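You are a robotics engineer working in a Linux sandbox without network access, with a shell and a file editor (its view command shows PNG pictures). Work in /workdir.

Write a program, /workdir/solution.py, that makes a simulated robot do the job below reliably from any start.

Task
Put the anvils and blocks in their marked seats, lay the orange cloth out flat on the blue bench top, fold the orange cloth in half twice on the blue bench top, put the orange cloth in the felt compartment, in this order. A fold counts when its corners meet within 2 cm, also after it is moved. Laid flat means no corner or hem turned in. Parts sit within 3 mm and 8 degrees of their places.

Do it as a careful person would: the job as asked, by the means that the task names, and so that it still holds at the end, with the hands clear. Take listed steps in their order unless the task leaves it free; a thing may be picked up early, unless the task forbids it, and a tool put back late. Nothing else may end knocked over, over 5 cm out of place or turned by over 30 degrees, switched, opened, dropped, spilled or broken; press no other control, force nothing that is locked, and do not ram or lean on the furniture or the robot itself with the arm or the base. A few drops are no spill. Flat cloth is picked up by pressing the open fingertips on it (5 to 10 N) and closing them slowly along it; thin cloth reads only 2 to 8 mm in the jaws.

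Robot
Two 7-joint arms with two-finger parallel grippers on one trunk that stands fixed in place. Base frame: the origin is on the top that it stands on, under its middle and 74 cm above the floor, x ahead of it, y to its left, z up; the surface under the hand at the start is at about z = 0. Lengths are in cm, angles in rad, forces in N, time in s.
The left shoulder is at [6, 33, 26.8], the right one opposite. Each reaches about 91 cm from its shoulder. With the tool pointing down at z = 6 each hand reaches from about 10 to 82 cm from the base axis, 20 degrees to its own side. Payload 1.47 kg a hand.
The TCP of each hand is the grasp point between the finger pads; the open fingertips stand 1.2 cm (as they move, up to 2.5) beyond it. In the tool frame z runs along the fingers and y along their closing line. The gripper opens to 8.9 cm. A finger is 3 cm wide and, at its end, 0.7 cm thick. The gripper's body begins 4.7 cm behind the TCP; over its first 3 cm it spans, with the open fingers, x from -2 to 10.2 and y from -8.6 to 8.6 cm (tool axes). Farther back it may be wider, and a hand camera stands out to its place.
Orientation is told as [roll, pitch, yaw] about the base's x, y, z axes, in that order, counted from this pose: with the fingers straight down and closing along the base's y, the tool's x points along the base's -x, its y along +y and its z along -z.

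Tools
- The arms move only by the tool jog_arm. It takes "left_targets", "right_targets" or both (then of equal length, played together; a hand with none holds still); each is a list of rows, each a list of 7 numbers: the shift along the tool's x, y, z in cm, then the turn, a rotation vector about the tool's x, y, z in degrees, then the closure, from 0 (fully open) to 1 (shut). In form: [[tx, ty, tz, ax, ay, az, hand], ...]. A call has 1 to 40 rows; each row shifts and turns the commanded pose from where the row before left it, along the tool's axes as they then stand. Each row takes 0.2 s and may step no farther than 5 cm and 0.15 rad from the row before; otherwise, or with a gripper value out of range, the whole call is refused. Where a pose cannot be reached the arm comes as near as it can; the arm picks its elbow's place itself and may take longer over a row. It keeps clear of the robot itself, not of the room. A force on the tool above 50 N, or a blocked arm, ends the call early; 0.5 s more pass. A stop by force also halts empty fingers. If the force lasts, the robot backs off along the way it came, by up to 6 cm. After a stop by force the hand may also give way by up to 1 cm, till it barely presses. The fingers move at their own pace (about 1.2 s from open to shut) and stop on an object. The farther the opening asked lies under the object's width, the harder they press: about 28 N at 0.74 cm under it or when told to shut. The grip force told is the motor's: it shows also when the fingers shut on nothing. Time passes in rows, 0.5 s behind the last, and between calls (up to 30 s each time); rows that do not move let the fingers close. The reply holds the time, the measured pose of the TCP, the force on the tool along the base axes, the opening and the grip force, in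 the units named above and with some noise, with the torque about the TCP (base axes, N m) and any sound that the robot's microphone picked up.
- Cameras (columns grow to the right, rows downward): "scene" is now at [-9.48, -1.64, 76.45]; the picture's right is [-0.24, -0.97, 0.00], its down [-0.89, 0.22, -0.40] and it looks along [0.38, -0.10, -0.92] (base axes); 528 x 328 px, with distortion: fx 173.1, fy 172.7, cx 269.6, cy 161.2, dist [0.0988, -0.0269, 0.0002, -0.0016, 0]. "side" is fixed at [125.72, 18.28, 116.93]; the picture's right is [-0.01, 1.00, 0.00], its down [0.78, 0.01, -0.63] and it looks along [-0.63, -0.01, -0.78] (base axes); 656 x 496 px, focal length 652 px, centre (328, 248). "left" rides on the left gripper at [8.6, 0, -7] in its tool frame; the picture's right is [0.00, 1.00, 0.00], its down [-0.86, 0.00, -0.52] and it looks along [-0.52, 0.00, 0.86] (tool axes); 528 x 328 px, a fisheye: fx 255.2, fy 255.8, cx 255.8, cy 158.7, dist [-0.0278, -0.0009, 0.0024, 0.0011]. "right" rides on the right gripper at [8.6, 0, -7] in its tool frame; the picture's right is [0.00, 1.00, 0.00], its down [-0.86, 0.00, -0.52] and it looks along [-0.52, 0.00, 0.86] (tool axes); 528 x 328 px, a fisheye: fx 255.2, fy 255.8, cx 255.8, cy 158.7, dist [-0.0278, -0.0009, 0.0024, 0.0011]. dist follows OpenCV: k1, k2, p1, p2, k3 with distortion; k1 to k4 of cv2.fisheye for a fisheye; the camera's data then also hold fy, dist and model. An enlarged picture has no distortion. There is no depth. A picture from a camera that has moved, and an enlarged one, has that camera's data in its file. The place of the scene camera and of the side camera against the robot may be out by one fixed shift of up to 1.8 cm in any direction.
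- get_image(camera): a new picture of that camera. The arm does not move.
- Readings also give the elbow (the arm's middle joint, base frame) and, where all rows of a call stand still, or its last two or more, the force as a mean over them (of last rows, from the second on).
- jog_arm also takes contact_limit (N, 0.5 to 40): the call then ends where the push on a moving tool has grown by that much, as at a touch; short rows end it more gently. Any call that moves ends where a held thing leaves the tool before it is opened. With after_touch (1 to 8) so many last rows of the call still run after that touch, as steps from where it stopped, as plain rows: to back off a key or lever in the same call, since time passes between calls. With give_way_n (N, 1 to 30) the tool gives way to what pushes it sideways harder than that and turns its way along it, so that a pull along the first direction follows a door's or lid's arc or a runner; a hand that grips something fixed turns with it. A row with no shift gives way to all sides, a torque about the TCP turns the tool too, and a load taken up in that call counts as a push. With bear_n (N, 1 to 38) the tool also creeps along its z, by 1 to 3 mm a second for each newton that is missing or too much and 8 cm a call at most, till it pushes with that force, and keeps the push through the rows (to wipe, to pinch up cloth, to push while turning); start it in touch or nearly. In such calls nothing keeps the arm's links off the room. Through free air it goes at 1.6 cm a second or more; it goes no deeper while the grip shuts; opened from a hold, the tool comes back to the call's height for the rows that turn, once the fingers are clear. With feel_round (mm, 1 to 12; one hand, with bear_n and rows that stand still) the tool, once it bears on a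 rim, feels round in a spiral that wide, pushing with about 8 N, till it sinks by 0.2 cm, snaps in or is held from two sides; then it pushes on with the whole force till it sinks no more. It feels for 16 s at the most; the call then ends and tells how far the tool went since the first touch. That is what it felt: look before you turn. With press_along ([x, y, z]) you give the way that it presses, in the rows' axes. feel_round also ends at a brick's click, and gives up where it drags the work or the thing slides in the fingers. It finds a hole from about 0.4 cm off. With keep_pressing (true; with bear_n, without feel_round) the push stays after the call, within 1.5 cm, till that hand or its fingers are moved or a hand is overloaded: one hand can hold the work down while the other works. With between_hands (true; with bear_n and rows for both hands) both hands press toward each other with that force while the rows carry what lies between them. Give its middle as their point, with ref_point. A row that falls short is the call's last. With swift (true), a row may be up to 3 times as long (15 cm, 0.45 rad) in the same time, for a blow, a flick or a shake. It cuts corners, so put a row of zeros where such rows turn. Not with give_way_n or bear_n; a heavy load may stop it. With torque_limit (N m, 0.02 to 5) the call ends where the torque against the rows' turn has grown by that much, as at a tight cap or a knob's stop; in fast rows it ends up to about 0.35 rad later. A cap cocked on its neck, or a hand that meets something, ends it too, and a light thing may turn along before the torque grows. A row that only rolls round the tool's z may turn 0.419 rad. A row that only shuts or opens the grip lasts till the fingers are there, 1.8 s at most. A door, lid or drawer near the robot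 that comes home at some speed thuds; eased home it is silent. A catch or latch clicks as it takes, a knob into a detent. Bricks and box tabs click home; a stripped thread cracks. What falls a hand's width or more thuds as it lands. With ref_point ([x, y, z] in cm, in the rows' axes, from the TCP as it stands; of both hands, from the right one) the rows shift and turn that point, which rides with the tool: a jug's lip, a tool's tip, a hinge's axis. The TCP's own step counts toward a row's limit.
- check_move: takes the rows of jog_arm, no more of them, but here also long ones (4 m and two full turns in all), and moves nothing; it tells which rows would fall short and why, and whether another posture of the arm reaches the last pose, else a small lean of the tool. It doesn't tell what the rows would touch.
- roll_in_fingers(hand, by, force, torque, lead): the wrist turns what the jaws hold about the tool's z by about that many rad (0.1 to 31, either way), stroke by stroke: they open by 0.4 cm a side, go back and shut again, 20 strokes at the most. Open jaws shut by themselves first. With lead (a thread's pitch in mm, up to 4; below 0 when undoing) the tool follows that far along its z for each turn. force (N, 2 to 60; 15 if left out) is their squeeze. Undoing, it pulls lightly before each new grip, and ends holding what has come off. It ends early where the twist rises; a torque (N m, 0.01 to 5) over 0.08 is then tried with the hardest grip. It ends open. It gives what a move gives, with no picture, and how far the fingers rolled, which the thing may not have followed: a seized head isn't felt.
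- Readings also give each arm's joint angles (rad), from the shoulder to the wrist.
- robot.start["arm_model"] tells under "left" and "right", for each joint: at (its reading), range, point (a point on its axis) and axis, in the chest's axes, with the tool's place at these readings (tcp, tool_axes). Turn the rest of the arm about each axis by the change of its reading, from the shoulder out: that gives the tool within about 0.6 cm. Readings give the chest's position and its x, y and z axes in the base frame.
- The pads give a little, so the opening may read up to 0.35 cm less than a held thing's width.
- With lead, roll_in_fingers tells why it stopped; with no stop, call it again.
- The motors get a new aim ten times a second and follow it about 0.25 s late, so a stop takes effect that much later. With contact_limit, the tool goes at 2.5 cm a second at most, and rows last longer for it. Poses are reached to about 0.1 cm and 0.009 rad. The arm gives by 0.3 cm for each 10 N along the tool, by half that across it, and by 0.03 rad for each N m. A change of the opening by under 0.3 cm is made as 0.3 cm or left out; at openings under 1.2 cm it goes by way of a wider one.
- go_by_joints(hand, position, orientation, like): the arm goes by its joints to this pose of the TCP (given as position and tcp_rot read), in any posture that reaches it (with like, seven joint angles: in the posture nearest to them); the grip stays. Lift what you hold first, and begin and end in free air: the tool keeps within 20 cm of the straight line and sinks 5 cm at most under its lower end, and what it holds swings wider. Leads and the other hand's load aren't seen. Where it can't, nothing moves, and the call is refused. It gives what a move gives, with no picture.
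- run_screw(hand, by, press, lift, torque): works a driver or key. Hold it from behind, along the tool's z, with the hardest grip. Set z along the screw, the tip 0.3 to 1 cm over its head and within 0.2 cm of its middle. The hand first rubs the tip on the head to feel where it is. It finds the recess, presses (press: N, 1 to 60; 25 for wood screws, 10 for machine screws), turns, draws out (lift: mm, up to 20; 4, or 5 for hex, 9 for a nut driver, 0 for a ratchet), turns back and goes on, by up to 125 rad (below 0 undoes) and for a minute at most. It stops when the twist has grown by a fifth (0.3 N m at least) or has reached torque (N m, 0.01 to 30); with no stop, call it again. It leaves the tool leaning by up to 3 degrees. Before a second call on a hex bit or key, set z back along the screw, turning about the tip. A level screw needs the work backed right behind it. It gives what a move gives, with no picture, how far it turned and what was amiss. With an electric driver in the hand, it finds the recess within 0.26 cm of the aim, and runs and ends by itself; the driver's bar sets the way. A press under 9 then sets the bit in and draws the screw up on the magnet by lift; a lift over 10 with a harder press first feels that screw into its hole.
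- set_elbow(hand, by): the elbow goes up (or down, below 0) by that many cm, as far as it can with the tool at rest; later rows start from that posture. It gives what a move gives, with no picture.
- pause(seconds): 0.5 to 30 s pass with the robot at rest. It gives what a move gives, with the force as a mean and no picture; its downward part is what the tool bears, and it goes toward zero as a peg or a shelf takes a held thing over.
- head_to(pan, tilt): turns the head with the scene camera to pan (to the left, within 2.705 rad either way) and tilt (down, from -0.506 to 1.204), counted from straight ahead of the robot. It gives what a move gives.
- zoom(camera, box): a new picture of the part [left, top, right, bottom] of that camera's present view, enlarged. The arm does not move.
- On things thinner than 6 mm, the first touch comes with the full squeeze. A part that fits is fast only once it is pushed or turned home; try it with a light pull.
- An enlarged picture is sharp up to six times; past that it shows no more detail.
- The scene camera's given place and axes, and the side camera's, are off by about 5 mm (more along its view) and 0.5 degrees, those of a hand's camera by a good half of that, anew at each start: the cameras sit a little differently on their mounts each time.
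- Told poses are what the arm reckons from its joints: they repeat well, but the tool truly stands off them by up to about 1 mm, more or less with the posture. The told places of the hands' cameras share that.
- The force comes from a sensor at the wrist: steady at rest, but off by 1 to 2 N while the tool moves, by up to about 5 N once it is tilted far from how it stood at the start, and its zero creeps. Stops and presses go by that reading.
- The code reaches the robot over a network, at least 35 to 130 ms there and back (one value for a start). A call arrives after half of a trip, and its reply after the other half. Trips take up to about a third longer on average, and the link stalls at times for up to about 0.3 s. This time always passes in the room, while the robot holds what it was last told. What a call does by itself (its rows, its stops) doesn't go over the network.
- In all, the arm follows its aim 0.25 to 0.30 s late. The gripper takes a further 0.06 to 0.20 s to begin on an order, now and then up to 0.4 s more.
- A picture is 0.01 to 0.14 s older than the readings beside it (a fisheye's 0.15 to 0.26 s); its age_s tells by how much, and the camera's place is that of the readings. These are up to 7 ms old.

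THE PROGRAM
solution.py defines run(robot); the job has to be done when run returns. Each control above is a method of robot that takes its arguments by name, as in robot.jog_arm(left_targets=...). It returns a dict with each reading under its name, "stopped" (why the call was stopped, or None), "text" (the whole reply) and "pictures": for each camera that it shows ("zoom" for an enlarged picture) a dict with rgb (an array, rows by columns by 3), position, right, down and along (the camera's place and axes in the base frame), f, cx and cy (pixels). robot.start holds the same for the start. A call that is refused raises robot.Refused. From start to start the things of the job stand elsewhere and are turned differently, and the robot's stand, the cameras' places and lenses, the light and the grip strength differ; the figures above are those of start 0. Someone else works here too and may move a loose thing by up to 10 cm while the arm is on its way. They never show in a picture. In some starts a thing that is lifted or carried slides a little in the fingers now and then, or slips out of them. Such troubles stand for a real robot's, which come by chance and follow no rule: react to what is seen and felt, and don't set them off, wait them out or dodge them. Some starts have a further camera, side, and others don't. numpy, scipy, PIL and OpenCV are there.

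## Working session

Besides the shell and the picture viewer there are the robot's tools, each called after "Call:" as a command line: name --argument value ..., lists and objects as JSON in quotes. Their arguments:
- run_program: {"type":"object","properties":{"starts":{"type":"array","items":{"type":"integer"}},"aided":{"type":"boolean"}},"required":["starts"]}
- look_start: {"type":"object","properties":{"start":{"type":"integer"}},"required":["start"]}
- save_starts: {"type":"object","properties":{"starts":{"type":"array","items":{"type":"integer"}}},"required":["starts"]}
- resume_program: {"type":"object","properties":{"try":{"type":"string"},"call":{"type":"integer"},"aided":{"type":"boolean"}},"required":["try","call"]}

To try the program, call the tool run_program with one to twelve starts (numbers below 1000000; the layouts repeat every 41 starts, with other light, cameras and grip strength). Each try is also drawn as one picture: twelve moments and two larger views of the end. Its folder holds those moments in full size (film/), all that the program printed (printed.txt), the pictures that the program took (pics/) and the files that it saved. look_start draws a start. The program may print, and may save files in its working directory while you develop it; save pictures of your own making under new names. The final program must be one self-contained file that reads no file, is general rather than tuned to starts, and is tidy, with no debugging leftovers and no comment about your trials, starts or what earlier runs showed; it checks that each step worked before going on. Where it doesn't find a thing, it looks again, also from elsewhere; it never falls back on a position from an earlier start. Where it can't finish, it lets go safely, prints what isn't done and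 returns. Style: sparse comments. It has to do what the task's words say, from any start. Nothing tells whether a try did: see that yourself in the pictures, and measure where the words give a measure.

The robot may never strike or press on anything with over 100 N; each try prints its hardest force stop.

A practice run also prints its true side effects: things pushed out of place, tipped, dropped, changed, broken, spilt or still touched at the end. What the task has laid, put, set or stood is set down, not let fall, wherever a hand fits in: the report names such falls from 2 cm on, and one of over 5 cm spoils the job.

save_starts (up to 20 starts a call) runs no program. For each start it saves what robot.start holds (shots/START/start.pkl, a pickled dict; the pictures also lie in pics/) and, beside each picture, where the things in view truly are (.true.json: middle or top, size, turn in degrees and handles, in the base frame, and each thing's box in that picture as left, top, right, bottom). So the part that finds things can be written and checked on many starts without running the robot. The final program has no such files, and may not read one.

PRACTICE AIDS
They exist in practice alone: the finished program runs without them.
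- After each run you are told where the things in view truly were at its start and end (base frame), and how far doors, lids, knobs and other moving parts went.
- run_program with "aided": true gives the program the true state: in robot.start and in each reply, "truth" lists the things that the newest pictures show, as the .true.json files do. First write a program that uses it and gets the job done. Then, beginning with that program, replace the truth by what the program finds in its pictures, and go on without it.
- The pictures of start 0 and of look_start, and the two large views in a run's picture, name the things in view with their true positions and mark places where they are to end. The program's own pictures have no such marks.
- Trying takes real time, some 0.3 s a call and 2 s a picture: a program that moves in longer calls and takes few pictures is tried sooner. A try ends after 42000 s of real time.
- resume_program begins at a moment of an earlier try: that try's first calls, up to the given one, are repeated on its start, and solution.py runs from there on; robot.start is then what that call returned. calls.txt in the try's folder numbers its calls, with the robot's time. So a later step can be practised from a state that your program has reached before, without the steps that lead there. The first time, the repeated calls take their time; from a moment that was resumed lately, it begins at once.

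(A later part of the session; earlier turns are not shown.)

```bash
cd /workdir; sed -n 1,430p src/cloth.py
```

```text
CLOTH_SIDE = 30.7
LAYER = 0.11
FINGER_IN = 1.7
ON_HEM, BESIDE_HEM = 0.9, -0.35
V = dict(edge=True, over=(1.4, 1.4))


def cloth_mask(view, site):
    """The cloth's pixels; against the wood of the case only its full colour tells it apart."""
    tones, pixels = colours(view.rgb), pixel_grid(view.size)[::2, ::2]
    ground = view.on_level(pixels, 0)
    felt = np.all([np.abs(site.case.inv()(view.on_level(pixels, z)) - FELT)[..., :2] < FELT_HALF - 0.3 for z in (FELT[2], CASE_TOP)], (0, 3))
    wood, near = (mask.repeat(2, 0).repeat(2, 1) for mask in
                  (hidden(CASE.placed(site.case), view.pose.p, ground, 0.8) & ~felt, site.bench.depth(ground) > -60))
    plain = is_orange(view.rgb) & near & ~wood
    hue, saturation, value = np.median(tones[:, plain], 1) if plain.sum() > 3000 else (27, 0.72, 0.9)
    full = (np.abs(tones[0] - hue) < 5) & (tones[1] > 0.86 * saturation) & (tones[2] > 0.6 * value) & near
    return ndimage.binary_opening(plain | ndimage.binary_opening(full, np.ones((7, 7))), iterations=2)


class Outline:
    """The cloth's outline on the bench, anticlockwise in even steps; its marks are where it bends."""

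    STEP = 0.25

    def __init__(self, view, pixels, z):
        points = view.on_level(pixels, z) * [1, 1, 0]
        if cv2.contourArea(np.float32(points[:, :2]), True) < 0:
            points = points[::-1]
        points = ndimage.gaussian_filter1d(points, 1.5, 0, mode="wrap")
        way = np.cumsum(norm(points - np.roll(points, 1, 0)))
        steps = np.arange(0, way[-1], self.STEP)
        self.points = np.array([np.interp(steps, way, c, period=way[-1]) for c in points.T]).T
        self.view, self.z = view, z
        self.area, self.middle = area(self.points), (self.points.min(0) + self.points.max(0)) / 2
        ahead, behind = np.roll(self.points, -8, 0) - self.points, self.points - np.roll(self.points, 8, 0)
        bend = wrap(heading(ahead.T) - heading(behind.T))
        self.marks = np.flatnonzero((bend == ndimage.maximum_filter1d(bend, 21, mode="wrap")) & (bend > 0.3))
        self.corners = max(combinations(self.marks, 4), key=lambda four: area(self.at(four)), default=(0, 1, 2, 3))
        self.sides = list(zip(self.corners, np.roll(self.corners, -1)))

    def at(self, marks):
        return self.points[np.asarray(marks) % len(self.points)]

    def depth(self, point):
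        return cv2.pointPolygonTest(np.float32(self.points[:, :2]), (float(point[0]), float(point[1])), True)

    def edges(self, mark, near=3, far=20):
        """The directions in which the outline leaves a mark, ahead and behind."""
        return unit(self.at([mark + far, mark - far]) - self.at([mark + near, mark - near]))

    def angle(self, mark, near=3, far=20):
        ahead, behind = self.edges(mark, near, far)
        return (heading(behind) - heading(ahead)) % (2 * np.pi)

    def shading(self, mark):
        """How unevenly the cloth is lit just inside a mark."""
        patch = self.at(mark) + (pixel_grid([30, 30]) * 0.1 + 0.6) @ self.edges(mark, 1, 14) + UP * self.z
        tone = np.log(blur(sample(self.view.rgb, self.view.project(patch)).mean(-1), 1.5) + 5)
        return np.hypot(*np.gradient(tone, 0.1)).mean()

    def neatness(self, mark):
        """The log odds that a mark is one of the cloth's own corners, lying flat."""
        bluntness = max(self.angle(mark, 0, 5) - 1.85, 0)
        return 1.8 - 3.8 * bluntness - 2 * abs(self.angle(mark, 2, 12) - np.pi / 2) - 4 * self.shading(mark)

    def length(self, first, last):
        return norm(self.at(last) - self.at(first))

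    def facing(self, first, last):
        return unit(np.cross(self.at(last) - self.at(first), UP))

    def stretch(self, first, last):
        return self.at(first + np.arange((last - first) % len(self.points) + 1))

    def waviness(self, first, last):
        return np.abs((self.stretch(first, last) - self.at(first)) @ self.facing(first, last)).max()

    def is_rectangle(self, long, short, tolerance):
        lengths = sorted(self.length(*side) for side in self.sides)
        return (np.abs(np.subtract(lengths, [short, short, long, long])).max() < tolerance
                and max(self.waviness(*side) for side in self.sides) < tolerance)

    def is_flat(self):
        return (self.is_rectangle(CLOTH_SIDE, CLOTH_SIDE, 1.3) and self.area > 0.955 * CLOTH_SIDE ** 2
                and max(self.angle(mark, 0, 8) for mark in self.corners) < 1.95)


def upright_reach(height):
    return np.sqrt(62.5 ** 2 - height ** 2) + 7.4


def lean_to_reach(shoulder, tips, stretch=0.0):
    """How far, and which way, the fingers must lean outward to get to a place."""
    out = at_height(tips - shoulder, 0)
    return unit(out) * max(norm(out) - upright_reach(tips[2]) - stretch, 0) / 26


def hands_apart(tools, shoulders):
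    balls, radii = np.array([[0, 0, -11], [0, 0, -22], [8, 0, -10]]), np.array([5.5, 5.0, 2.9])
    gaps = norm(tools["left"](balls)[:, None] - tools["right"](balls)) - radii - radii[:, None]
    forearms = [norm((np.linspace(tools[h].p, shoulders[h], 30) - tools[OTHER[h]](balls[1]))[:, :2]).min() for h in HANDS]
    return gaps.min() > 0.5 and min(forearms) > 10.5


def glide(waypoints, pace=3.4):
    """Stations along the waypoints, smoothed over the time of one swing of the hanging cloth."""
    way = np.r_[0, np.cumsum(norm(np.diff(waypoints, axis=0) * [1, 1, 1, 28, 3]) + 1e-6)]
    steps = np.clip(np.arange(-2, way[-1] // pace + 5) * way[-1] / (way[-1] // pace + 1), 0, way[-1])
    return np.array([np.convolve(np.interp(steps, way, c), np.ones(4) / 4, "valid") for c in np.transpose(waypoints)]).T


class Hold:
    """One pinch, or two side by side, that move as one.

    A pinch is given by its mouth, where the inner finger stands, and the way from there to the outer finger.
    A station is the mouths' middle, the heading of that way, and how much each hand is still turned to its own.
    """

    def __init__(self, rig, pinches, cameras, gape, sweep=1, step=0.0):
        self.rig, self.hands, self.gape, self.sweep, self.step = rig, list(pinches), gape, sweep, step
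        self.depth = gape + ON_HEM
        middle, outward = np.mean(list(pinches.values()), 0)
        line = pinches["left"][0] - middle if len(pinches) == 2 else np.cross(UP, outward)
        self.side = np.sign(np.cross(outward, line)[2])
        self.span, self.ground = 2 * norm(pinches["left"][0] - middle), middle[2]
        self.station = np.array([*middle, heading(line) - self.side * np.pi / 2, 1])
        self.yaws = {h: -camera * self.side * np.pi / 2 for h, camera in zip(pinches, cameras)}
        self.skews = {h: wrap(heading(way) - self.station[3]) for h, (_, way) in pinches.items()}
        self.rise, self.descent, self.idle, self.neat, self.trusts = [], [], {}, False, {}

    def widen(self, by):
        self.gape, self.depth = self.gape + by, self.depth + by
        self.station[:3] -= by * level(self.station[3])

    def at(self, point, z, outward=None):
        spin = 0 if outward is None else wrap(heading(outward) - self.station[3])
        return np.array([*at_height(point, z), self.station[3] + spin, 0])

    def mouth(self, hand, station):
        return station[:3] + level(station[3] + self.side * np.pi / 2) * SIDE[hand] * self.span / 2

    def tools(self, station):
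        tools = {}
        for h in self.hands:
            tips, yaw = self.mouth(h, station), station[3] + station[4] * self.skews[h] + self.yaws[h]
            tools[h] = tips_at(tips, tool_axes(yaw, lean_to_reach(self.rig.shoulder[h], tips)))
        return tools

    def jaws(self, hand, width):
        """The tool at the present station with both fingertips down; for reach it may only lean sideways."""
        facing = self.station[3] + self.station[4] * self.skews[hand]
        mouth, outward, sideways = self.mouth(hand, self.station), level(facing), level(facing + np.pi / 2)
        need = max((lean_to_reach(self.rig.shoulder[hand], mouth + outward * by, 0.7) for by in (0, self.sweep * self.gape / 2)), key=norm)
        roll = np.clip(need @ need / (need @ sideways + 1e-9), -0.6, 0.6)
        axes = tool_axes(facing + self.yaws[hand], sideways * roll - outward * self.step / (self.gape + 0.7))
        return tips_at(mouth + outward * self.sweep * width / 2 + UP * (1.4 * abs(roll) + self.step / 2), axes, width)

    def hang(self, top):
        shares = [[0, 0, 0.1, 0, 0], [0.1, 0.1, 0.35, 0.1, 0.3], [0.75, 0.75, 1, 0.9, 1], [1] * 5]
        self.rise = list(self.station + (top - self.station) * shares)
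        return self

    def lay(self, end, forward, drop, travel):
        """Plan to hang the cloth up, drop long, and to draw it out over travel to the end."""
        steep = min(drop - 6, travel - 11)
        self.descent = [self.at(end - forward * left, z, forward) for left, z in ((steep + 4, steep + 3), (3, 3), (0, 2.5))]
        return self.hang(self.at(end - forward * travel, drop + 4.5, forward))

    def feasible(self, obstacles):
        rig, stations = self.rig, glide([self.station, *self.rise, *self.descent], 6)
        path = [{h: self.jaws(h, self.gape) for h in self.hands}] + [self.tools(s) for s in stations]
        for h, tool in path[0].items():
            twists = np.unwrap([rig.wrist_turn(h, tools[h]) for tools in path])
            leans = [norm(tool_lean(tools[h].R)) for tools in path]
            nearest = min(norm((tools[h].p - rig.shoulder[h])[:2]) for tools in path)
            if np.abs(twists).max() > (2.8 if self.span > 16 else 3.45 if self.span else 2.97) or leans[0] > 0.36 or max(leans) > 0.7 or nearest < 25.5:
                debug("no", h, np.abs(twists).max(), leans[0], max(leans), nearest)
                return False
            if gap(obstacles, tool(gripper_points(self.gape)) + UP * 0.8) < 0.5:
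                debug("no", h, "gap")
                return False
        return len(self.hands) == 1 or all(hands_apart(tools, rig.shoulder) for tools in path)


class ClothWork:
    """Looking at the cloth, pinching it, carrying it and setting it down."""

    def __init__(self, site):
        self.site, self.rig = site, site.rig
        self.along, self.across = site.case.R[:, 0], site.case.R[:, 1]
        self.obstacles = CASE.placed(site.case) + ROBOT_FEET
        shoulder = site.case.inv()(self.rig.shoulder["right"])
        self.middle = site.case([max(shoulder[0] + 55.5, 17) + CLOTH_SIDE / 2, shoulder[1] + 7, 0])
        self.brink = -21 - np.median(site.bench.depth([self.place(along, -21) for along in range(-30, -10, 4)]))
        self.last_seen, self.missed = self.place(6, -5), []
        debug("brink", self.brink, site.case.inv()(self.middle))

    def place(self, along, across):
        return self.middle + along * self.along + across * self.across

    def way(self, degrees):
        return level(heading(self.along) + np.radians(degrees))

    def look_from_above(self, middle, radius):
        rig, height = self.rig, min(1.6 * radius + 6, 45)
        out = at_height(middle + (0.3 * height - 6.5) * self.across - rig.shoulder["left"], 0)
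        over = at_height(rig.shoulder["left"] + unit(out) * np.clip(norm(out), 22, upright_reach(height)), height)
        aside = self.site.case([-8 if norm(middle - self.site.case.p) < 16 else 4, -19, 21])
        goals = {"left": Pose(over, tool_axes(heading(-self.across))), "right": Pose(aside, tool_axes(heading(self.way(225))))}
        if not rig.move({h: rig.route(h, goal, 10) for h, goal in goals.items()}, FULL_OPEN, step=4.8, swing=0.14, rest=2):
            for hand in HANDS[::-1]:
                rig.travel(hand, goals[hand])
        return rig.close_up("left", at_height(middle, 0), radius)

    def look(self, radius=25, z=0.2):
        """The cloth's whole outline, looked for first where it was left."""
        spots = [self.last_seen, self.place(12, -8), self.site.case(FELT), self.place(5, 18), self.place(28, 5)]
        for _ in range(8):
            if not spots:
                break
            view = self.look_from_above(spots.pop(0), radius)
            found = blobs(cloth_mask(view, self.site))
            outline = found and Outline(view, found[0], z)
            if outline and outline.area > 40:
                debug("look", dict(keep=1, view=view, outline=outline.points, case=self.site.case, z=z), outline.area, np.array([(outline.length(*s), outline.waviness(*s), outline.angle(s[0], 0, 8)) for s in outline.sides]).T.round(1).tolist(), cloth_truth(self))
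                self.last_seen = outline.middle
                if in_sight(view, outline.points + UP * z, 4).mean() > 0.995:
                    return outline
                spots.insert(0, outline.middle)
            radius = 29
        raise Trouble("the cloth was not found")

    def first_feasible(self, holds):
        for hold in holds:
            if sum(norm(hold.station[:3] - place) < 1.5 for place in self.missed) < 2 and hold.feasible(self.obstacles):
                return hold

    def touch_down(self, hold, width, routes):
        """Follow the routes down until the fingertips just bear."""
        rig = self.rig
        hold.idle = {h: rig.force(h)[2] for h in hold.hands}
        if not rig.move(routes, width, step=4.8, swing=0.14, rest=2):
            raise Trouble("the fingers did not get down to the bench")
        for _ in range(3):
            light = [h for h in hold.hands if rig.force(h)[2] - hold.idle[h] < 1]
            if light:
                rig.stroke({h: [UP * -0.18] * 3 for h in light}, [width] * 3)
        debug("down", {h: (rig.force(h), np.array(rig.state[h + "_wrist_torque"]) @ rig.pose(h).R) for h in hold.hands}, list(hold.idle.values()))

    def knead(self, hold, widths, force, shifts=None):
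        """Work the jaws under a steady push while each inner fingertip keeps its place, but for the shifts."""
        rig, ways = self.rig, {}
        for h in hold.hands:
            start = hold.jaws(h, rig.opening[h]).p + UP * 0.05 * (force + hold.idle[h] - rig.force(h)[2])
            ways[h] = np.array([hold.jaws(h, width).p - start for width in widths]) + (shifts[h] if shifts else 0)
        rig.stroke(ways, list(widths))

    def pinch(self, hold, thickest=2.0):
        """Press the open fingertips on the cloth and close them along it, so that it rises between them in a ridge.

        A ridge that stands across the jaws is let out and made again, of another size.
        """
        rig, tools = self.rig, {h: hold.jaws(h, hold.gape) for h in hold.hands}
        self.missed.append(hold.station[:3].copy())
        routes = {h: rig.route(h, tool.shifted(UP * 3), 11) for h, tool in tools.items()}
        for wider in (0, 1.1, -1.7, 1.1):
            if wider:
                self.unpinch(hold, hold.gape)
                hold.widen(wider)
                routes = dict.fromkeys(tools, [])
            self.touch_down(hold, hold.gape, {h: routes[h] + [hold.jaws(h, hold.gape).shifted(UP * z) for z in (1.6, 0.8, 0.3, -0.08)] for h in tools})
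            self.knead(hold, np.r_[np.linspace(hold.gape, 0, int(2 * hold.gape) + 1), 0, 0], 9)
            debug("closed", hold.gape, [(rig.width(h), rig.force(h)[2]) for h in tools])
            if max(map(rig.width, tools)) < thickest:
                break
        rig.stroke(dict.fromkeys(tools, np.outer([0.4, 1.0, 1.7], UP)), [0] * 3)
        hold.station[2] += 1.2
        debug("pinched", [rig.width(h) for h in tools], [round(float(norm(tool_lean(t.R))), 2) for t in tools.values()])
        if min(map(rig.width, tools)) < 1.1 * LAYER:
            self.land(hold, 0)
            self.unpinch(hold, hold.gape)
            raise Trouble("the fingers did not catch the cloth")
        self.missed = []

    def unpinch(self, hold, width):
        """Open under a push, which draws the pinched ridge flat again."""
        lifts = np.outer([0] * 9 + [0.6, 2, 4], UP)
        self.knead(hold, np.r_[0, np.linspace(1.2, width, 6), [width] * 5], 5, dict.fromkeys(hold.hands, lifts))

    def holds(self, hand):
        return self.rig.opening[hand] == 0 and self.rig.width(hand) > 0.6 * LAYER

    def follow(self, hold, stations, **options):
        path = [hold.tools(s) for s in stations]
        arrived = self.rig.move({h: [tools[h] for tools in path] for h in hold.hands}, step=4.9, swing=0.145, **options)
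        hold.station = stations[-1 if arrived else np.argmin([norm(tools["left"].p - self.rig.pose("left").p) for tools in path])]
        return arrived

    def carry(self, hold, waypoints, pace=3.4, **options):
        if not self.follow(hold, glide([hold.station, *waypoints], pace), **options) or not all(map(self.holds, hold.hands)):
            debug("lost", hold.station, [self.rig.width(h) for h in hold.hands])
            self.put_down(hold)
            raise Trouble("the cloth did not stay in the fingers")
        debug("peek", self, hold.station[:3], [self.rig.width(h) for h in hold.hands])

    def put_down(self, hold):
        """Lower what is still held onto the free part of the bench."""
        if any(map(self.holds, hold.hands)):
            spot = hold.station[:3] if hold.station[2] < 13 else self.place(0, 10)
            self.follow(hold, glide([hold.station, hold.at(spot, min(hold.station[2], 8)), hold.at(spot, 1.5)]))
        self.last_seen = hold.station[:3]

    def land(self, hold, back=0.6):
        """Set the pinches down a little backward, so that the edge before them lies outward."""
        way = UP * (hold.station[2] - hold.ground) + back * level(hold.station[3])
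        hold.station = hold.station - np.r_[way, 0, 0]
        self.touch_down(hold, 0, {h: [hold.jaws(h, 0).shifted(way * s - UP * 0.03) for s in (0.75, 0.45, 0.2, 0)] for h in hold.hands})

    def let_go(self):
        hands = [h for h in HANDS if self.rig.opening[h] == 0]
        if hands:
            self.rig.stroke(dict.fromkeys(hands, np.outer([0.02, 0.04, 0.06, 0.08, 0.1, 0.12, 1, 3], UP)), [6.0] * 8)


class Spreading(ClothWork):
    """Opens the cloth out by hanging it up and drawing it out on the bench, again and again."""

    def __init__(self, site):
        super().__init__(site)
        self.trail, self.held = None, []

    def trust(self, outline, mark):
        """How likely a mark is at one of the cloth's own corners; the one that hung lowest always is."""
        odds = outline.neatness(mark) - 0.5
        if self.trail is not None:
            odds += 2.5 * np.exp(((outline.at(mark) - outline.points) @ self.trail).min() / 4)
        former = [0.75 * trust for place, trust in self.held if mark == min(outline.marks, key=lambda m: norm(outline.at(m) - place))]
        return max([1 / (1 + np.exp(-odds))] + former)

    def single_holds(self, outline):
        """Pinches for the left hand: at the corners that look best, else anywhere on the cloth."""
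        spots = []
        for trust, mark in sorted(((self.trust(outline, m), m) for m in outline.marks), reverse=True):
            inward = unit(outline.edges(mark).sum(0))
            spots.append((trust, outline.at(mark) + inward * 5.8, -inward))
        inner = [p for p in Plan(outline.middle, 15, 2.5).points.reshape(-1, 3) if outline.depth(p) > 2]
        for point in sorted(inner, key=outline.depth, reverse=True):
            spots += [(0, at_height(point, z), way) for z in (0, FELT[2]) for way in (self.along, self.across)]
        for (trust, mouth, outward), camera in product(spots, (1, -1)):
            if outline.depth(mouth) > 1:
                hold = Hold(self.rig, {"left": (mouth, outward)}, [camera], 4.3)
                hold.trusts = {"left": trust}
                debug("note", hold, "D", trust, self.site.case.inv()(mouth))
                yield hold.lay(self.place(15, 16), self.way(48), 36, 43)

    def corner_pinch(self, outline, mark, leaving, chord, sense, depth):
        """The pinch next to a mark on the edge that leaves it."""
        along = level(heading(chord) + np.clip(wrap(heading(leaving) - heading(chord)), -0.6, 0.6))
        inward = np.cross(UP, along) * sense
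        for shift in np.arange(FINGER_IN - 0.2, 7, 0.5):
            mouth = outline.at(mark) + along * shift + inward * depth
            if outline.depth(mouth) > 0.4:
                break
        return mouth, -inward

    def edge_holds(self, outline, first, last, gape):
        """The ways to take the outline's stretch between two marks by its ends."""
        chord = outline.at(last) - outline.at(first)
        pinches = [self.corner_pinch(outline, first, outline.edges(first)[0], chord, 1, gape + ON_HEM),
                   self.corner_pinch(outline, last, outline.edges(last)[1], -chord, -1, gape + ON_HEM)]
        for order, cameras in product((1, -1), ((1, 1), (-1, 1), (1, -1))):
            hold = Hold(self.rig, dict(zip(HANDS, pinches[::order])), cameras, gape)
            hold.trusts = {h: self.trust(outline, mark) for h, mark in zip(HANDS, (first, last)[::order])}
            yield hold

    def over_brink(self, hold, outward, drop, end):
        """Plan to hang the cloth beside the bench and to draw it up over the edge, which wipes its lower hem straight."""
        hold.descent = [hold.at(self.place(0, self.brink + by), z, outward) for by, z in ((-5, drop), (-5, drop - 8), (4, 0.7 * drop - 5))] + end
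        return hold.hang(hold.at(self.place(0, self.brink - 2), drop + 4, outward))

    def on_bench(self, hold):
        forward, overhang = -hold.side * self.across, max(hold.span + 2 * FINGER_IN - CLOTH_SIDE, 0)
        drop = np.hypot(CLOTH_SIDE - hold.depth, CLOTH_SIDE - hold.span)
        return hold.lay(self.place(overhang / 2, 1) + 14 * forward, forward, drop, 35)

    def rough_holds(self, outline):
        """Two-handed holds on a cloth that is still doubled, those first that are most likely on one hem."""
        trust, edges = {m: self.trust(outline, m) for m in outline.marks}, []
        for a, b in product(outline.marks, repeat=2):
            length, way = outline.length(a, b), len(outline.stretch(a, b)) * outline.STEP
            if 17 < length < CLOTH_SIDE + 2.5 and way < min(1.5 * length, CLOTH_SIDE + 9) and max(trust[a], trust[b]) > 0.4:
                whole = np.exp(-((CLOTH_SIDE - length) / 7) ** 2 - outline.waviness(a, b) / 3)
                if len(self.held) < 2 or any(norm(outline.at([a, b]) - place).min() > 7 for place, _ in self.held):
                    edges.append((trust[a] + trust[b] + max(trust[a], trust[b]) + 1.2 * whole, a, b))
        for merit, a, b in sorted(edges, reverse=True):
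            if merit > max(edges)[0] - 0.9:
                for hold in self.edge_holds(outline, a, b, 4.0):
                    hold.neat = min(outline.neatness(a), outline.neatness(b)) > 0.3 and outline.length(a, b) > CLOTH_SIDE - 2
                    edge = hold.neat and hold.side < 0 and V["edge"]
                    debug("note", hold, "R" + "-+"[int(hold.side < 0)] + "e" * int(edge), merit, hold.trusts, self.site.case.inv()(outline.at([a, b]))[:, :2].ravel(), hold.span, max(edges)[0])
                    yield self.ironed(hold) if edge else self.on_bench(hold)

    def ironed(self, hold):
        outward = -hold.side * self.across
        return self.over_brink(hold, outward, CLOTH_SIDE - hold.depth, [hold.at(self.place(0, v), z, outward) for v, z in ((5, 4), (12, 2.5))])

    def hem_holds(self, outline, tries):
        """Holds on a hem of a cloth that lies nearly open. Taking the hem next to the case turns it a quarter round each time."""
        options = []
        for side in outline.sides:
            neatness = min(outline.neatness(side[0]), outline.neatness(side[1]), 1)
            merit = neatness - 0.6 * max(abs(outline.length(*side) - CLOTH_SIDE) - 1, 0) - 0.8 * outline.facing(*side) @ self.along
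            for hold in self.edge_holds(outline, *side, 3.5):
                hold.neat = True
                options.append((max(merit, -1) - 0.3 * hold.side * tries + 0.01 * merit, hold))
        for merit, hold in sorted(options, key=lambda option: -option[0]):
            if hold.side < 0 and (V["edge"] or tries > 1):
                debug("note", hold, "He", merit, np.degrees(hold.station[3] - heading(self.along)), hold.span)
                yield self.ironed(hold)
            debug("note", hold, "H" + "-+"[int(hold.side < 0)], merit, np.degrees(hold.station[3] - heading(self.along)), hold.span)
            yield self.on_bench(hold)

    def tighten(self, hold):
        """Draw the hands apart until the cloth is taut between them or a whole hem long."""
        rig, full = self.rig, CLOTH_SIDE - 2 * FINGER_IN
        if len(hold.hands) == 2 and hold.span < full - 1:
            hold.span = full
```

```bash
cd /workdir; sed -n 430,660p src/cloth.py; cat src/exp9.py src/known.py src/run_cloth.py src/devhooks.py
```

```text
            hold.span = full
            taut = not self.follow(hold, [hold.station], contact_limit=3.5)
            tips = [rig.pose(h)([0, 0, tip_reach(0)]) for h in HANDS]
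            hold.span = norm(tips[0] - tips[1]) - 0.5 * taut
            debug("tightened", taut, hold.span, {h: (rig.force(h), rig.width(h)) for h in HANDS})

    def lay_out(self, hold):
        debug("ACT", *hold.note)
        self.pinch(hold)
        self.trail, self.held = None, []
        single = max(self.rig.width(h) for h in hold.hands) < 2.5 * LAYER
        self.carry(hold, hold.rise[:-1])
        self.tighten(hold)
        self.carry(hold, hold.rise[-1:] + hold.descent)
        if hold.neat and single:
            self.land(hold)
            self.unpinch(hold, hold.gape + 1.2)
        else:
            self.follow(hold, glide([hold.station, hold.at(hold.station[:3] - 0.6 * level(hold.station[3]), 1.3)]))
            self.let_go()
        self.trail = unit(at_height(hold.rise[-1] - hold.station, 0))
        self.held = [(hold.mouth(h, hold.station) - 3 * self.trail, trust) for h, trust in hold.trusts.items()]
        self.last_seen = hold.station[:3] + (12 if len(hold.hands) == 1 else 9) * self.trail

    def spread(self, usable):
        """Lay the cloth out until it is flat and usable gives a hold on it."""
        doubled, opened = 0, 0
        for _ in range(30):
            outline = self.look()
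            hold = outline.is_flat() and usable(outline)
            if hold:
                return hold
            if outline.area > 0.78 * CLOTH_SIDE ** 2:
                opened += 1
                hold = opened <= 7 and self.first_feasible(self.hem_holds(outline, opened))
            elif outline.area > 0.31 * CLOTH_SIDE ** 2 or self.held:
                doubled += 1
                hold = doubled <= 5 and self.first_feasible(self.rough_holds(outline))
            if not hold:
                doubled, opened, hold = 0, 0, self.first_feasible(self.single_holds(outline))
            if not hold:
                raise Trouble("the cloth is out of reach")
            try:
                self.lay_out(hold)
            except Trouble as trouble:
                debug("TROUBLE", str(trouble))
                self.let_go()
        raise Trouble("the cloth would not lie flat")


class Folding(Spreading):
    """Spreads the cloth, folds it twice and lays it on the felt."""

    TRAIN = 24.1

    def first_holds(self, outline):
        outward = -self.across
        side = max(outline.sides, key=lambda side: outline.facing(*side) @ self.way(-80))
        half, hem = outline.length(*side) / 2 + 0.2 - FINGER_IN, self.place(-1, -5)
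        hold = Hold(self.rig, {h: self.side_pinch(outline, side, SIDE[h] * half, 3.5 + ON_HEM) for h in HANDS}, (1, 1), 3.5)
        if V["edge"]:
            yield self.over_brink(hold, outward, CLOTH_SIDE - hold.depth, [self.turning_point(hold, hem, outward)])
        yield self.doubling(hold, hem, outward)

    def turning_point(self, hold, hem, outward):
        return hold.at(hem - outward * (self.TRAIN - hold.depth), 12, outward)

    def doubling(self, hold, hem, outward):
        """Plan to hang the cloth up and to draw it backward until its free end lies at hem."""
        hold.descent = [hold.at(hem - outward * 9, 12, outward), self.turning_point(hold, hem, outward)]
        return hold.hang(hold.at(hem + outward * 9, CLOTH_SIDE + 3.7 - hold.depth, outward))

    def side_pinch(self, outline, side, offset, depth):
        """A pinch across one side of the outline, offset along it from its middle."""
        outward, points = outline.facing(*side), outline.stretch(*side)
        spot = outline.at(side).mean(0) + np.cross(UP, outward) * offset
        near = points[np.argsort(norm(np.cross(points - spot, outward)))[:10]]
        return spot + outward * (((near - spot) @ outward).max() - depth), outward

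    def free_corner(self, hand, guess, outward, sideways):
        """Where a corner of the cloth's free end lies, and how much of it is cut off."""
        view = self.rig.close_up(hand, guess, 7)
        points = view.on_level(np.argwhere(cloth_mask(view, self.site))[::3, ::-1], 0.2)
        points = points[~hidden(self.obstacles + view.fingers, view.pose.p, points, 0.3)] - guess
        a, b = (points[(np.abs(points) < 6).all(1)] @ np.transpose([outward, sideways])).T
        if len(a) < 200:
            return guess, np.inf
        ahead = np.percentile(a, 99.9)
        aside = np.percentile(b[a > ahead - 3], 99.8)
        cut = ahead + aside - np.percentile(a + b, 99.98)
        debug("corner", dict(keep=1, view=view), hand, self.site.case.inv()(guess + ahead * outward + aside * sideways), ahead, aside, cut, cloth_truth(self))
        return guess + ahead * outward + aside * sideways, cut

    def free_end(self, hold, bluntest):
        """The two corners that lie before the pinches, or None if they are not lying straight."""
        outward, corners = level(hold.station[3]), {}
        for h in HANDS:
            sideways = np.cross(UP, outward) * hold.side * SIDE[h]
            guess = at_height(hold.mouth(h, hold.station), 0) + outward * (self.TRAIN - hold.depth) + sideways * FINGER_IN
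            corner, cut = self.free_corner(h, guess, outward, sideways)
            if cut > bluntest or norm(corner - guess) > 4:
                return None
            corners[h] = corner - 0.5 * max(cut - 0.4, 0) * (outward + sideways)
        return corners if abs(norm(corners["left"] - corners["right"]) - hold.span - 2 * FINGER_IN) < 1.8 else None

    def double_over(self, hold, layers):
        """Lay the free half down backward, then bring the held end forward and set it down on top."""
        self.trail, self.held = None, []
        for way_up in (hold.rise, hold.rise[-2:], hold.rise[-2:]):
            self.carry(hold, way_up)
            self.carry(hold, hold.descent, 3, rest=3)
            corners = self.free_end(hold, 1 + 0.3 * layers)
            if corners:
                break
            debug("ACT", "re")
        else:
            self.follow(hold, glide([hold.station, hold.at(hold.station[:3] - 6 * level(hold.station[3]), 1.3)]))
            raise Trouble("the cloth's free end would not lie straight")
        hem, line = sum(corners.values()) / 2, unit(corners["left"] - corners["right"])
        if layers == 2:
            hem = corners["right"] + line * (hold.span / 2 + FINGER_IN)
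        outward, left = np.cross(line, UP) * hold.side, hold.depth - V["over"][layers - 1]
        self.carry(hold, [hold.at(hem - outward * by, z, outward) for by, z in ((left + 6.5, 10.5), (left + 1.5, 4.5), (left, 2.1))], 2.2)
        self.trail, self.last_seen, hold.ground = outward, hem - outward * CLOTH_SIDE / 4, (layers - 1) * 2 * LAYER
        self.land(hold)
        self.unpinch(hold, hold.gape + 0.2)
        debug("open corner", self, corners["right"], outward)

    def first_fold(self, hold):
        debug("ACT", "f1")
        self.pinch(hold, 0.6)
        self.double_over(hold, 1)
        return self.checked(self.look(20, 0.3), CLOTH_SIDE)

    def checked(self, outline, length):
        debug("FOLDED", fold_error(length))
        if not outline.is_rectangle(length, CLOTH_SIDE / 2, 1.9):
            raise Trouble("the cloth's layers do not lie evenly")
        return outline

    def second_fold(self, outline):
        """Like the first, from the strip's near end; only a wide pinch gathers both layers."""
        debug("ACT", "f2")
        outward, gape = -self.along, 7.2
        side = max(outline.sides, key=lambda side: outline.facing(*side) @ outward)
        edge = outline.length(*side) / 2 - FINGER_IN - 0.1
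        hold = Hold(self.rig, {h: self.side_pinch(outline, side, edge - by, gape + ON_HEM) for h, by in zip(HANDS, (12, 0))}, (1, -1), gape)
        if not hold.feasible(self.obstacles):
            raise Trouble("the folded cloth is out of reach")
        self.pinch(hold, 0.6)
        drop, hem = CLOTH_SIDE - hold.depth, self.place(-11, 2)
        hold.rise = [hold.at(hem + outward * by, z, outward) for by, z in ((-3, 8), (1, drop + 2), (5, drop + 2))]
        hold.descent = [hold.at(hem - outward * by, drop - z, outward) for by, z in ((2, 2.5), (9, 8))] + [self.turning_point(hold, hem, outward)]
        self.double_over(hold, 2)
        return self.checked(self.look(14, 0.5), CLOTH_SIDE / 2)

    def swivel(self, outline):
        """Press on the packet and turn it on the bench until its closed edge faces the case."""
        rig, middle = self.rig, outline.at(outline.corners).mean(0)
        spine = min((outline.facing(*side) for side in outline.sides), key=lambda facing: facing @ self.trail)
        hold = Hold(rig, {"left": (at_height(middle, 2 * LAYER), spine)}, [1], 7.0, sweep=0)
        start, spin = hold.jaws("left", 7.0), wrap(heading(self.along) - heading(spine)) - np.pi
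        self.touch_down(hold, 7.0, {"left": rig.route("left", start.shifted(UP * 3), 11) + [start.shifted(UP * z) for z in (1.6, 0.8, 0.3, 0.1)]})
        start, shift = rig.pose("left").shifted(UP * -0.05), at_height(self.site.case(FELT + [28, 0, 0]) - middle, 0)
        rig.move({"left": [Pose(start.p + shift * s, turn(UP * spin * s) @ start.R) for s in np.linspace(0, 1, 25)[1:]]}, swing=0.149, rest=1)
        debug("turned", rig.force("left"))
        rig.stroke({"left": np.outer([0.5, 1.5, 4], UP)}, [7.0] * 3)
        self.trail, self.last_seen = self.along, middle + shift
        return self.checked(self.look(14, 0.5), CLOTH_SIDE / 2)

    def spine_holds(self, outline, step):
        """Take the packet by its closed edge, turn that toward the case and draw it over the wall onto the felt."""
        side = min(outline.sides, key=lambda side: outline.facing(*side) @ self.trail)
        felt, middle = self.site.case(FELT), outline.at(outline.corners).mean(0)
        for camera in (1, -1):
            hold = Hold(self.rig, {"left": self.side_pinch(outline, side, 0, 3.8 + BESIDE_HEM)}, [camera], 3.8, step=step)
            lead, spin = norm(hold.station[:3] - middle), wrap(heading(-self.along) - hold.station[3])
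            for s in np.linspace(0, 1, 7):
                outward = level(hold.station[3] + spin * s)
                hold.rise.append(hold.at(middle + (felt + 25 * self.along - middle) * s + outward * lead, 1.2, outward))
            hold.descent = [hold.at(felt + self.along * by, z, -self.along) for by, z in ((16, 7.5), (3, 7), (-lead - 1.5, FELT[2] + 0.8))]
            yield hold

    def pinch_spine(self, outline):
        """Both fingertips must bear, one on the packet and one beside it, so the slant is varied."""
        for step in (0.4, 0.27):
            self.missed = []
            hold = self.first_feasible(self.spine_holds(outline, step))
            if not hold:
                raise Trouble("the folded cloth is out of reach")
            try:
                self.pinch(hold)
                return hold
            except Trouble as trouble:
                debug("TROUBLE", str(trouble))
            outline = self.checked(self.look(14, 0.5), CLOTH_SIDE / 2)
        raise Trouble("the fingers did not catch the folded cloth")

    def stow(self, outline):
        debug("ACT", "st")
        hold = self.pinch_spine(outline)
        debug("hand", dict(keep=1, view=self.rig.close_up("left", hold.station[:3], 5)), cloth_truth(self))
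        self.trail = None
        self.carry(hold, hold.rise, 3)
        self.carry(hold, hold.descent, 2)
        self.let_go()
        self.last_seen = self.site.case(FELT)
        outline = self.checked(self.look(14, FELT[2] + 0.5), CLOTH_SIDE / 2)
        debug("STOWED", np.abs(self.site.case.inv()(outline.points) - FELT).max(0), fold_error(15))
        if np.any(np.abs(self.site.case.inv()(outline.points) - FELT)[:, :2] > FELT_HALF + 0.3):
            raise Trouble("the cloth is not inside the felt compartment")

    def run(self):
        for _ in range(6):
            hold = self.spread(lambda outline: self.first_feasible(self.first_holds(outline)))
            try:
                return self.stow(self.swivel(self.second_fold(self.first_fold(hold))))
            except Trouble as trouble:
                debug("TROUBLE", str(trouble))
                self.let_go()
        raise Trouble("the cloth could not be folded and put away")


def run(robot):
    rig = DEV["rig"] = Rig(robot)
    DEV.update(limit=1300, t0=time.time())
    robot.start["pictures"]["side"] = robot.get_image(camera="side")["pictures"]["side"]
    try:
        job = Folding(known_site(rig))
        job.last_seen = job.site.case([32, 2, 0])
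        job.checked = lambda outline, length: (debug("FOLDED", fold_error(length)), outline)[1]
        free_end = job.free_end
        job.free_end = lambda hold, b: free_end(hold, 3)
        job.stow(job.swivel(job.second_fold(job.look(20, 0.3))))
    except (Exception, OutOfTime):
        debug("CRASH", traceback.format_exc()[-900:])


def known_site(rig):
    site = Site.__new__(Site)
    site.rig, site.case = rig, Pose([27.66, -1.33, 0], turn(UP * np.radians(45.23)))
    rig.mount["left"] = Pose([-0.05, 0.02, -0.25], turn(np.radians([0.05, -0.08, -0.02])))
    b = site.bench = Bench.__new__(Bench)
    b.plan = Plan(site.case.p, 85, .5)
    q = site.case.inv()(b.plan.points)
    b.map = clearance((abs(q[..., 0] - 15.1) < 60) & (abs(q[..., 1] - 9.1) < 35.5), .5)
    return site




def run(robot):
    rig = DEV["rig"] = Rig(robot)
    DEV["limit"] = 3700
    n = start_number(robot)
    V.update(edge=n % 4 != 3, strokes=1 + (n % 3 != 0), pin=(0.9, 0.45)[n % 2])
    debug("variant", n, V)
    try:
        site = Site(rig)
        job = Folding(site)
        for _ in range(3):
            job.run()
            debug("ACT", "DONE")
    except (Exception, OutOfTime):
        debug("CRASH", traceback.format_exc()[-700:])


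import pickle, time, traceback
np.set_printoptions(precision=2, suppress=True, linewidth=250)
DEV = dict(t0=time.time(), n=0, rig=None, limit=1500, log=open("log.txt", "w"))
TN = {'flat anvil': 'flat anvil', 'vee anvil': 'vee anvil', 'steel block': 'steel hardness block', 'brass block': 'brass hardness block'}


def plain(x):
    if isinstance(x, View):
        return dict(kind="view", rgb=x.rgb, told=plain(x.told), pose=plain(x.pose), f=x.f, centre=x.centre, lens=x.lens,
                    fingers=[(s.half, plain(s.pose), s.round) for s in x.fingers])
    if isinstance(x, Pose):
        return dict(kind="pose", p=x.p, R=x.R)
    if isinstance(x, dict):
        return {k: plain(v) for k, v in x.items()}
    if isinstance(x, (list, tuple)):
        return [plain(v) for v in x]
    return x


def truth(name):
    for t in DEV["rig"].state.get("truth") or []:
        if t["name"] == TN.get(name, name):
            return t


def keep(tag, **items):
    DEV["n"] += 1
    rig = DEV["rig"]
    items.update(truth=rig.state.get("truth"), tools={h: rig.pose(h) for h in HANDS})
    pickle.dump(plain(items), open(f"d{DEV['n']:03d}_{tag.replace(' ', '_')}.pkl", "wb"))
    return f"#{DEV['n']}"


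def debug(tag, *a):
    if tag == "note":
        a[0].note = a[1:]
        return
    if tag == "open corner":
        job, corner, outward = a
        rig = job.rig
        debug("hand", dict(keep=1, view=rig.close_up("right", corner, 6)), cloth_truth(job), fold_error(15))
        return
    if tag == "found":
        job, views = a
        a = [keep(tag, views=views, parts=job.parts, case=job.site.case)]
        a += [(n[:3], job.site.case.inv()(p.p), round(np.degrees(tilt_of(p.R)))) for n, p in job.parts.items()]
    elif tag == "peek":
        a = [keep(tag, view=peek(a[0], a[1])), *a[2:], cloth_truth(a[0])]
    elif len(a) == 5 and isinstance(a[1], View):
        name, view, before, after, agreement = a
        t = truth(name)
        a = [keep(tag, name=name, view=view, before=before, after=after), name, "shift", after.p - before.p,
             "turn", np.degrees(rotvec(after.R @ before.R.T)), agreement]
        if t and tag != "seat row":
            a += ["seen-true", after.p - t["centre"], "tilt", np.degrees(tilt_of(after.R)), t["tilt"], "yaw", t["yaw"]]
    elif a and isinstance(a[0], dict) and a[0].pop("keep", 0):
        a = [keep(tag, **a[0]), *a[1:]]
    sim = DEV["rig"].state.get("time", 0) if DEV["rig"] else 0
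    text = " ".join(f"{x:.2f}" if isinstance(x, float) else str(x) for x in a).replace("array", "").replace("\n", " | ")
    print(f"[{sim:.0f} {time.time() - DEV['t0']:.0f}] {tag}: {text}", file=DEV["log"], flush=True)
    if time.time() - DEV["t0"] > DEV["limit"]:
        DEV["limit"] = 1e9
        raise OutOfTime()


class OutOfTime(BaseException):
    pass


def start_number(robot):
    return {(36.9, 28.0, 36.0): 0, (38.7, 25.4, 28.2): 1, (41.9, 19.7, 29.9): 2, (44.3, 29.9, 25.5): 3, (35.0, 30.2, 35.0): 4, (42.1, 32.0, 29.1): 5, (32.9, 21.2, 36.1): 6, (42.1, 33.0, 25.8): 7, (38.8, 25.3, 30.4): 8, (47.7, 39.8, 27.7): 9, (37.1, 27.6, 36.2): 10, (39.1, 24.6, 32.8): 11, (39.8, 23.7, 29.6): 12, (37.8, 26.8, 30.9): 13, (50.3, 32.8, 28.1): 14, (44.3, 29.8, 31.8): 15, (39.1, 24.7, 28.7): 16, (37.3, 27.4, 30.6): 17, (37.9, 26.5, 32.2): 18, (42.1, 32.8, 27.7): 19, (51.4, 42.1, 31.3): 20, (43.1, 35.1, 28.6): 21, (42.6, 18.0, 28.6): 22, (39.9, 33.6, 29.7): 23, (41.9, 27.6, 28.2): 24, (39.2, 30.9, 27.6): 25, (36.4, 28.4, 31.4): 26, (41.1, 34.0, 28.0): 27, (49.8, 37.1, 35.6): 28, (50.0, 35.0, 30.5): 29}.get(tuple(round(float(x), 1) for x in robot.start["left_position"]), -1)


def cloth_truth(job):
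    t = truth("orange cloth")
    return t and (np.round(job.site.case.inv()(t["own_corners"]), 1).tolist(), t["top_z"], t.get("lies_open"))


def fold_error(length):
    t = truth("orange cloth")
    if not t:
        return None
    c = np.array(t["own_corners"])
    d = norm(c[:, None] - c)
    return "ERR", round(float(d.max() if length < 20 else min(max(d[0, 1], d[2, 3]), max(d[0, 3], d[1, 2]))), 2)


def peek(job, point):
    rig = job.rig
    camera = "side" if "side" in rig.robot.start["pictures"] else "scene"
    wide = View(rig.robot.start["pictures"][camera])
    point = at_height(point, point[2] * 0.55)
    half = wide.f[0] * 21 / norm(point - wide.pose.p)
    m = np.clip(wide.project(point), half, wide.size - 1 - half)
    reply = rig.note(rig.robot.zoom(camera=camera, box=np.round([*(m - half), *(m + half)]).astype(int).tolist()))
    return View(reply["pictures"]["zoom"])
```

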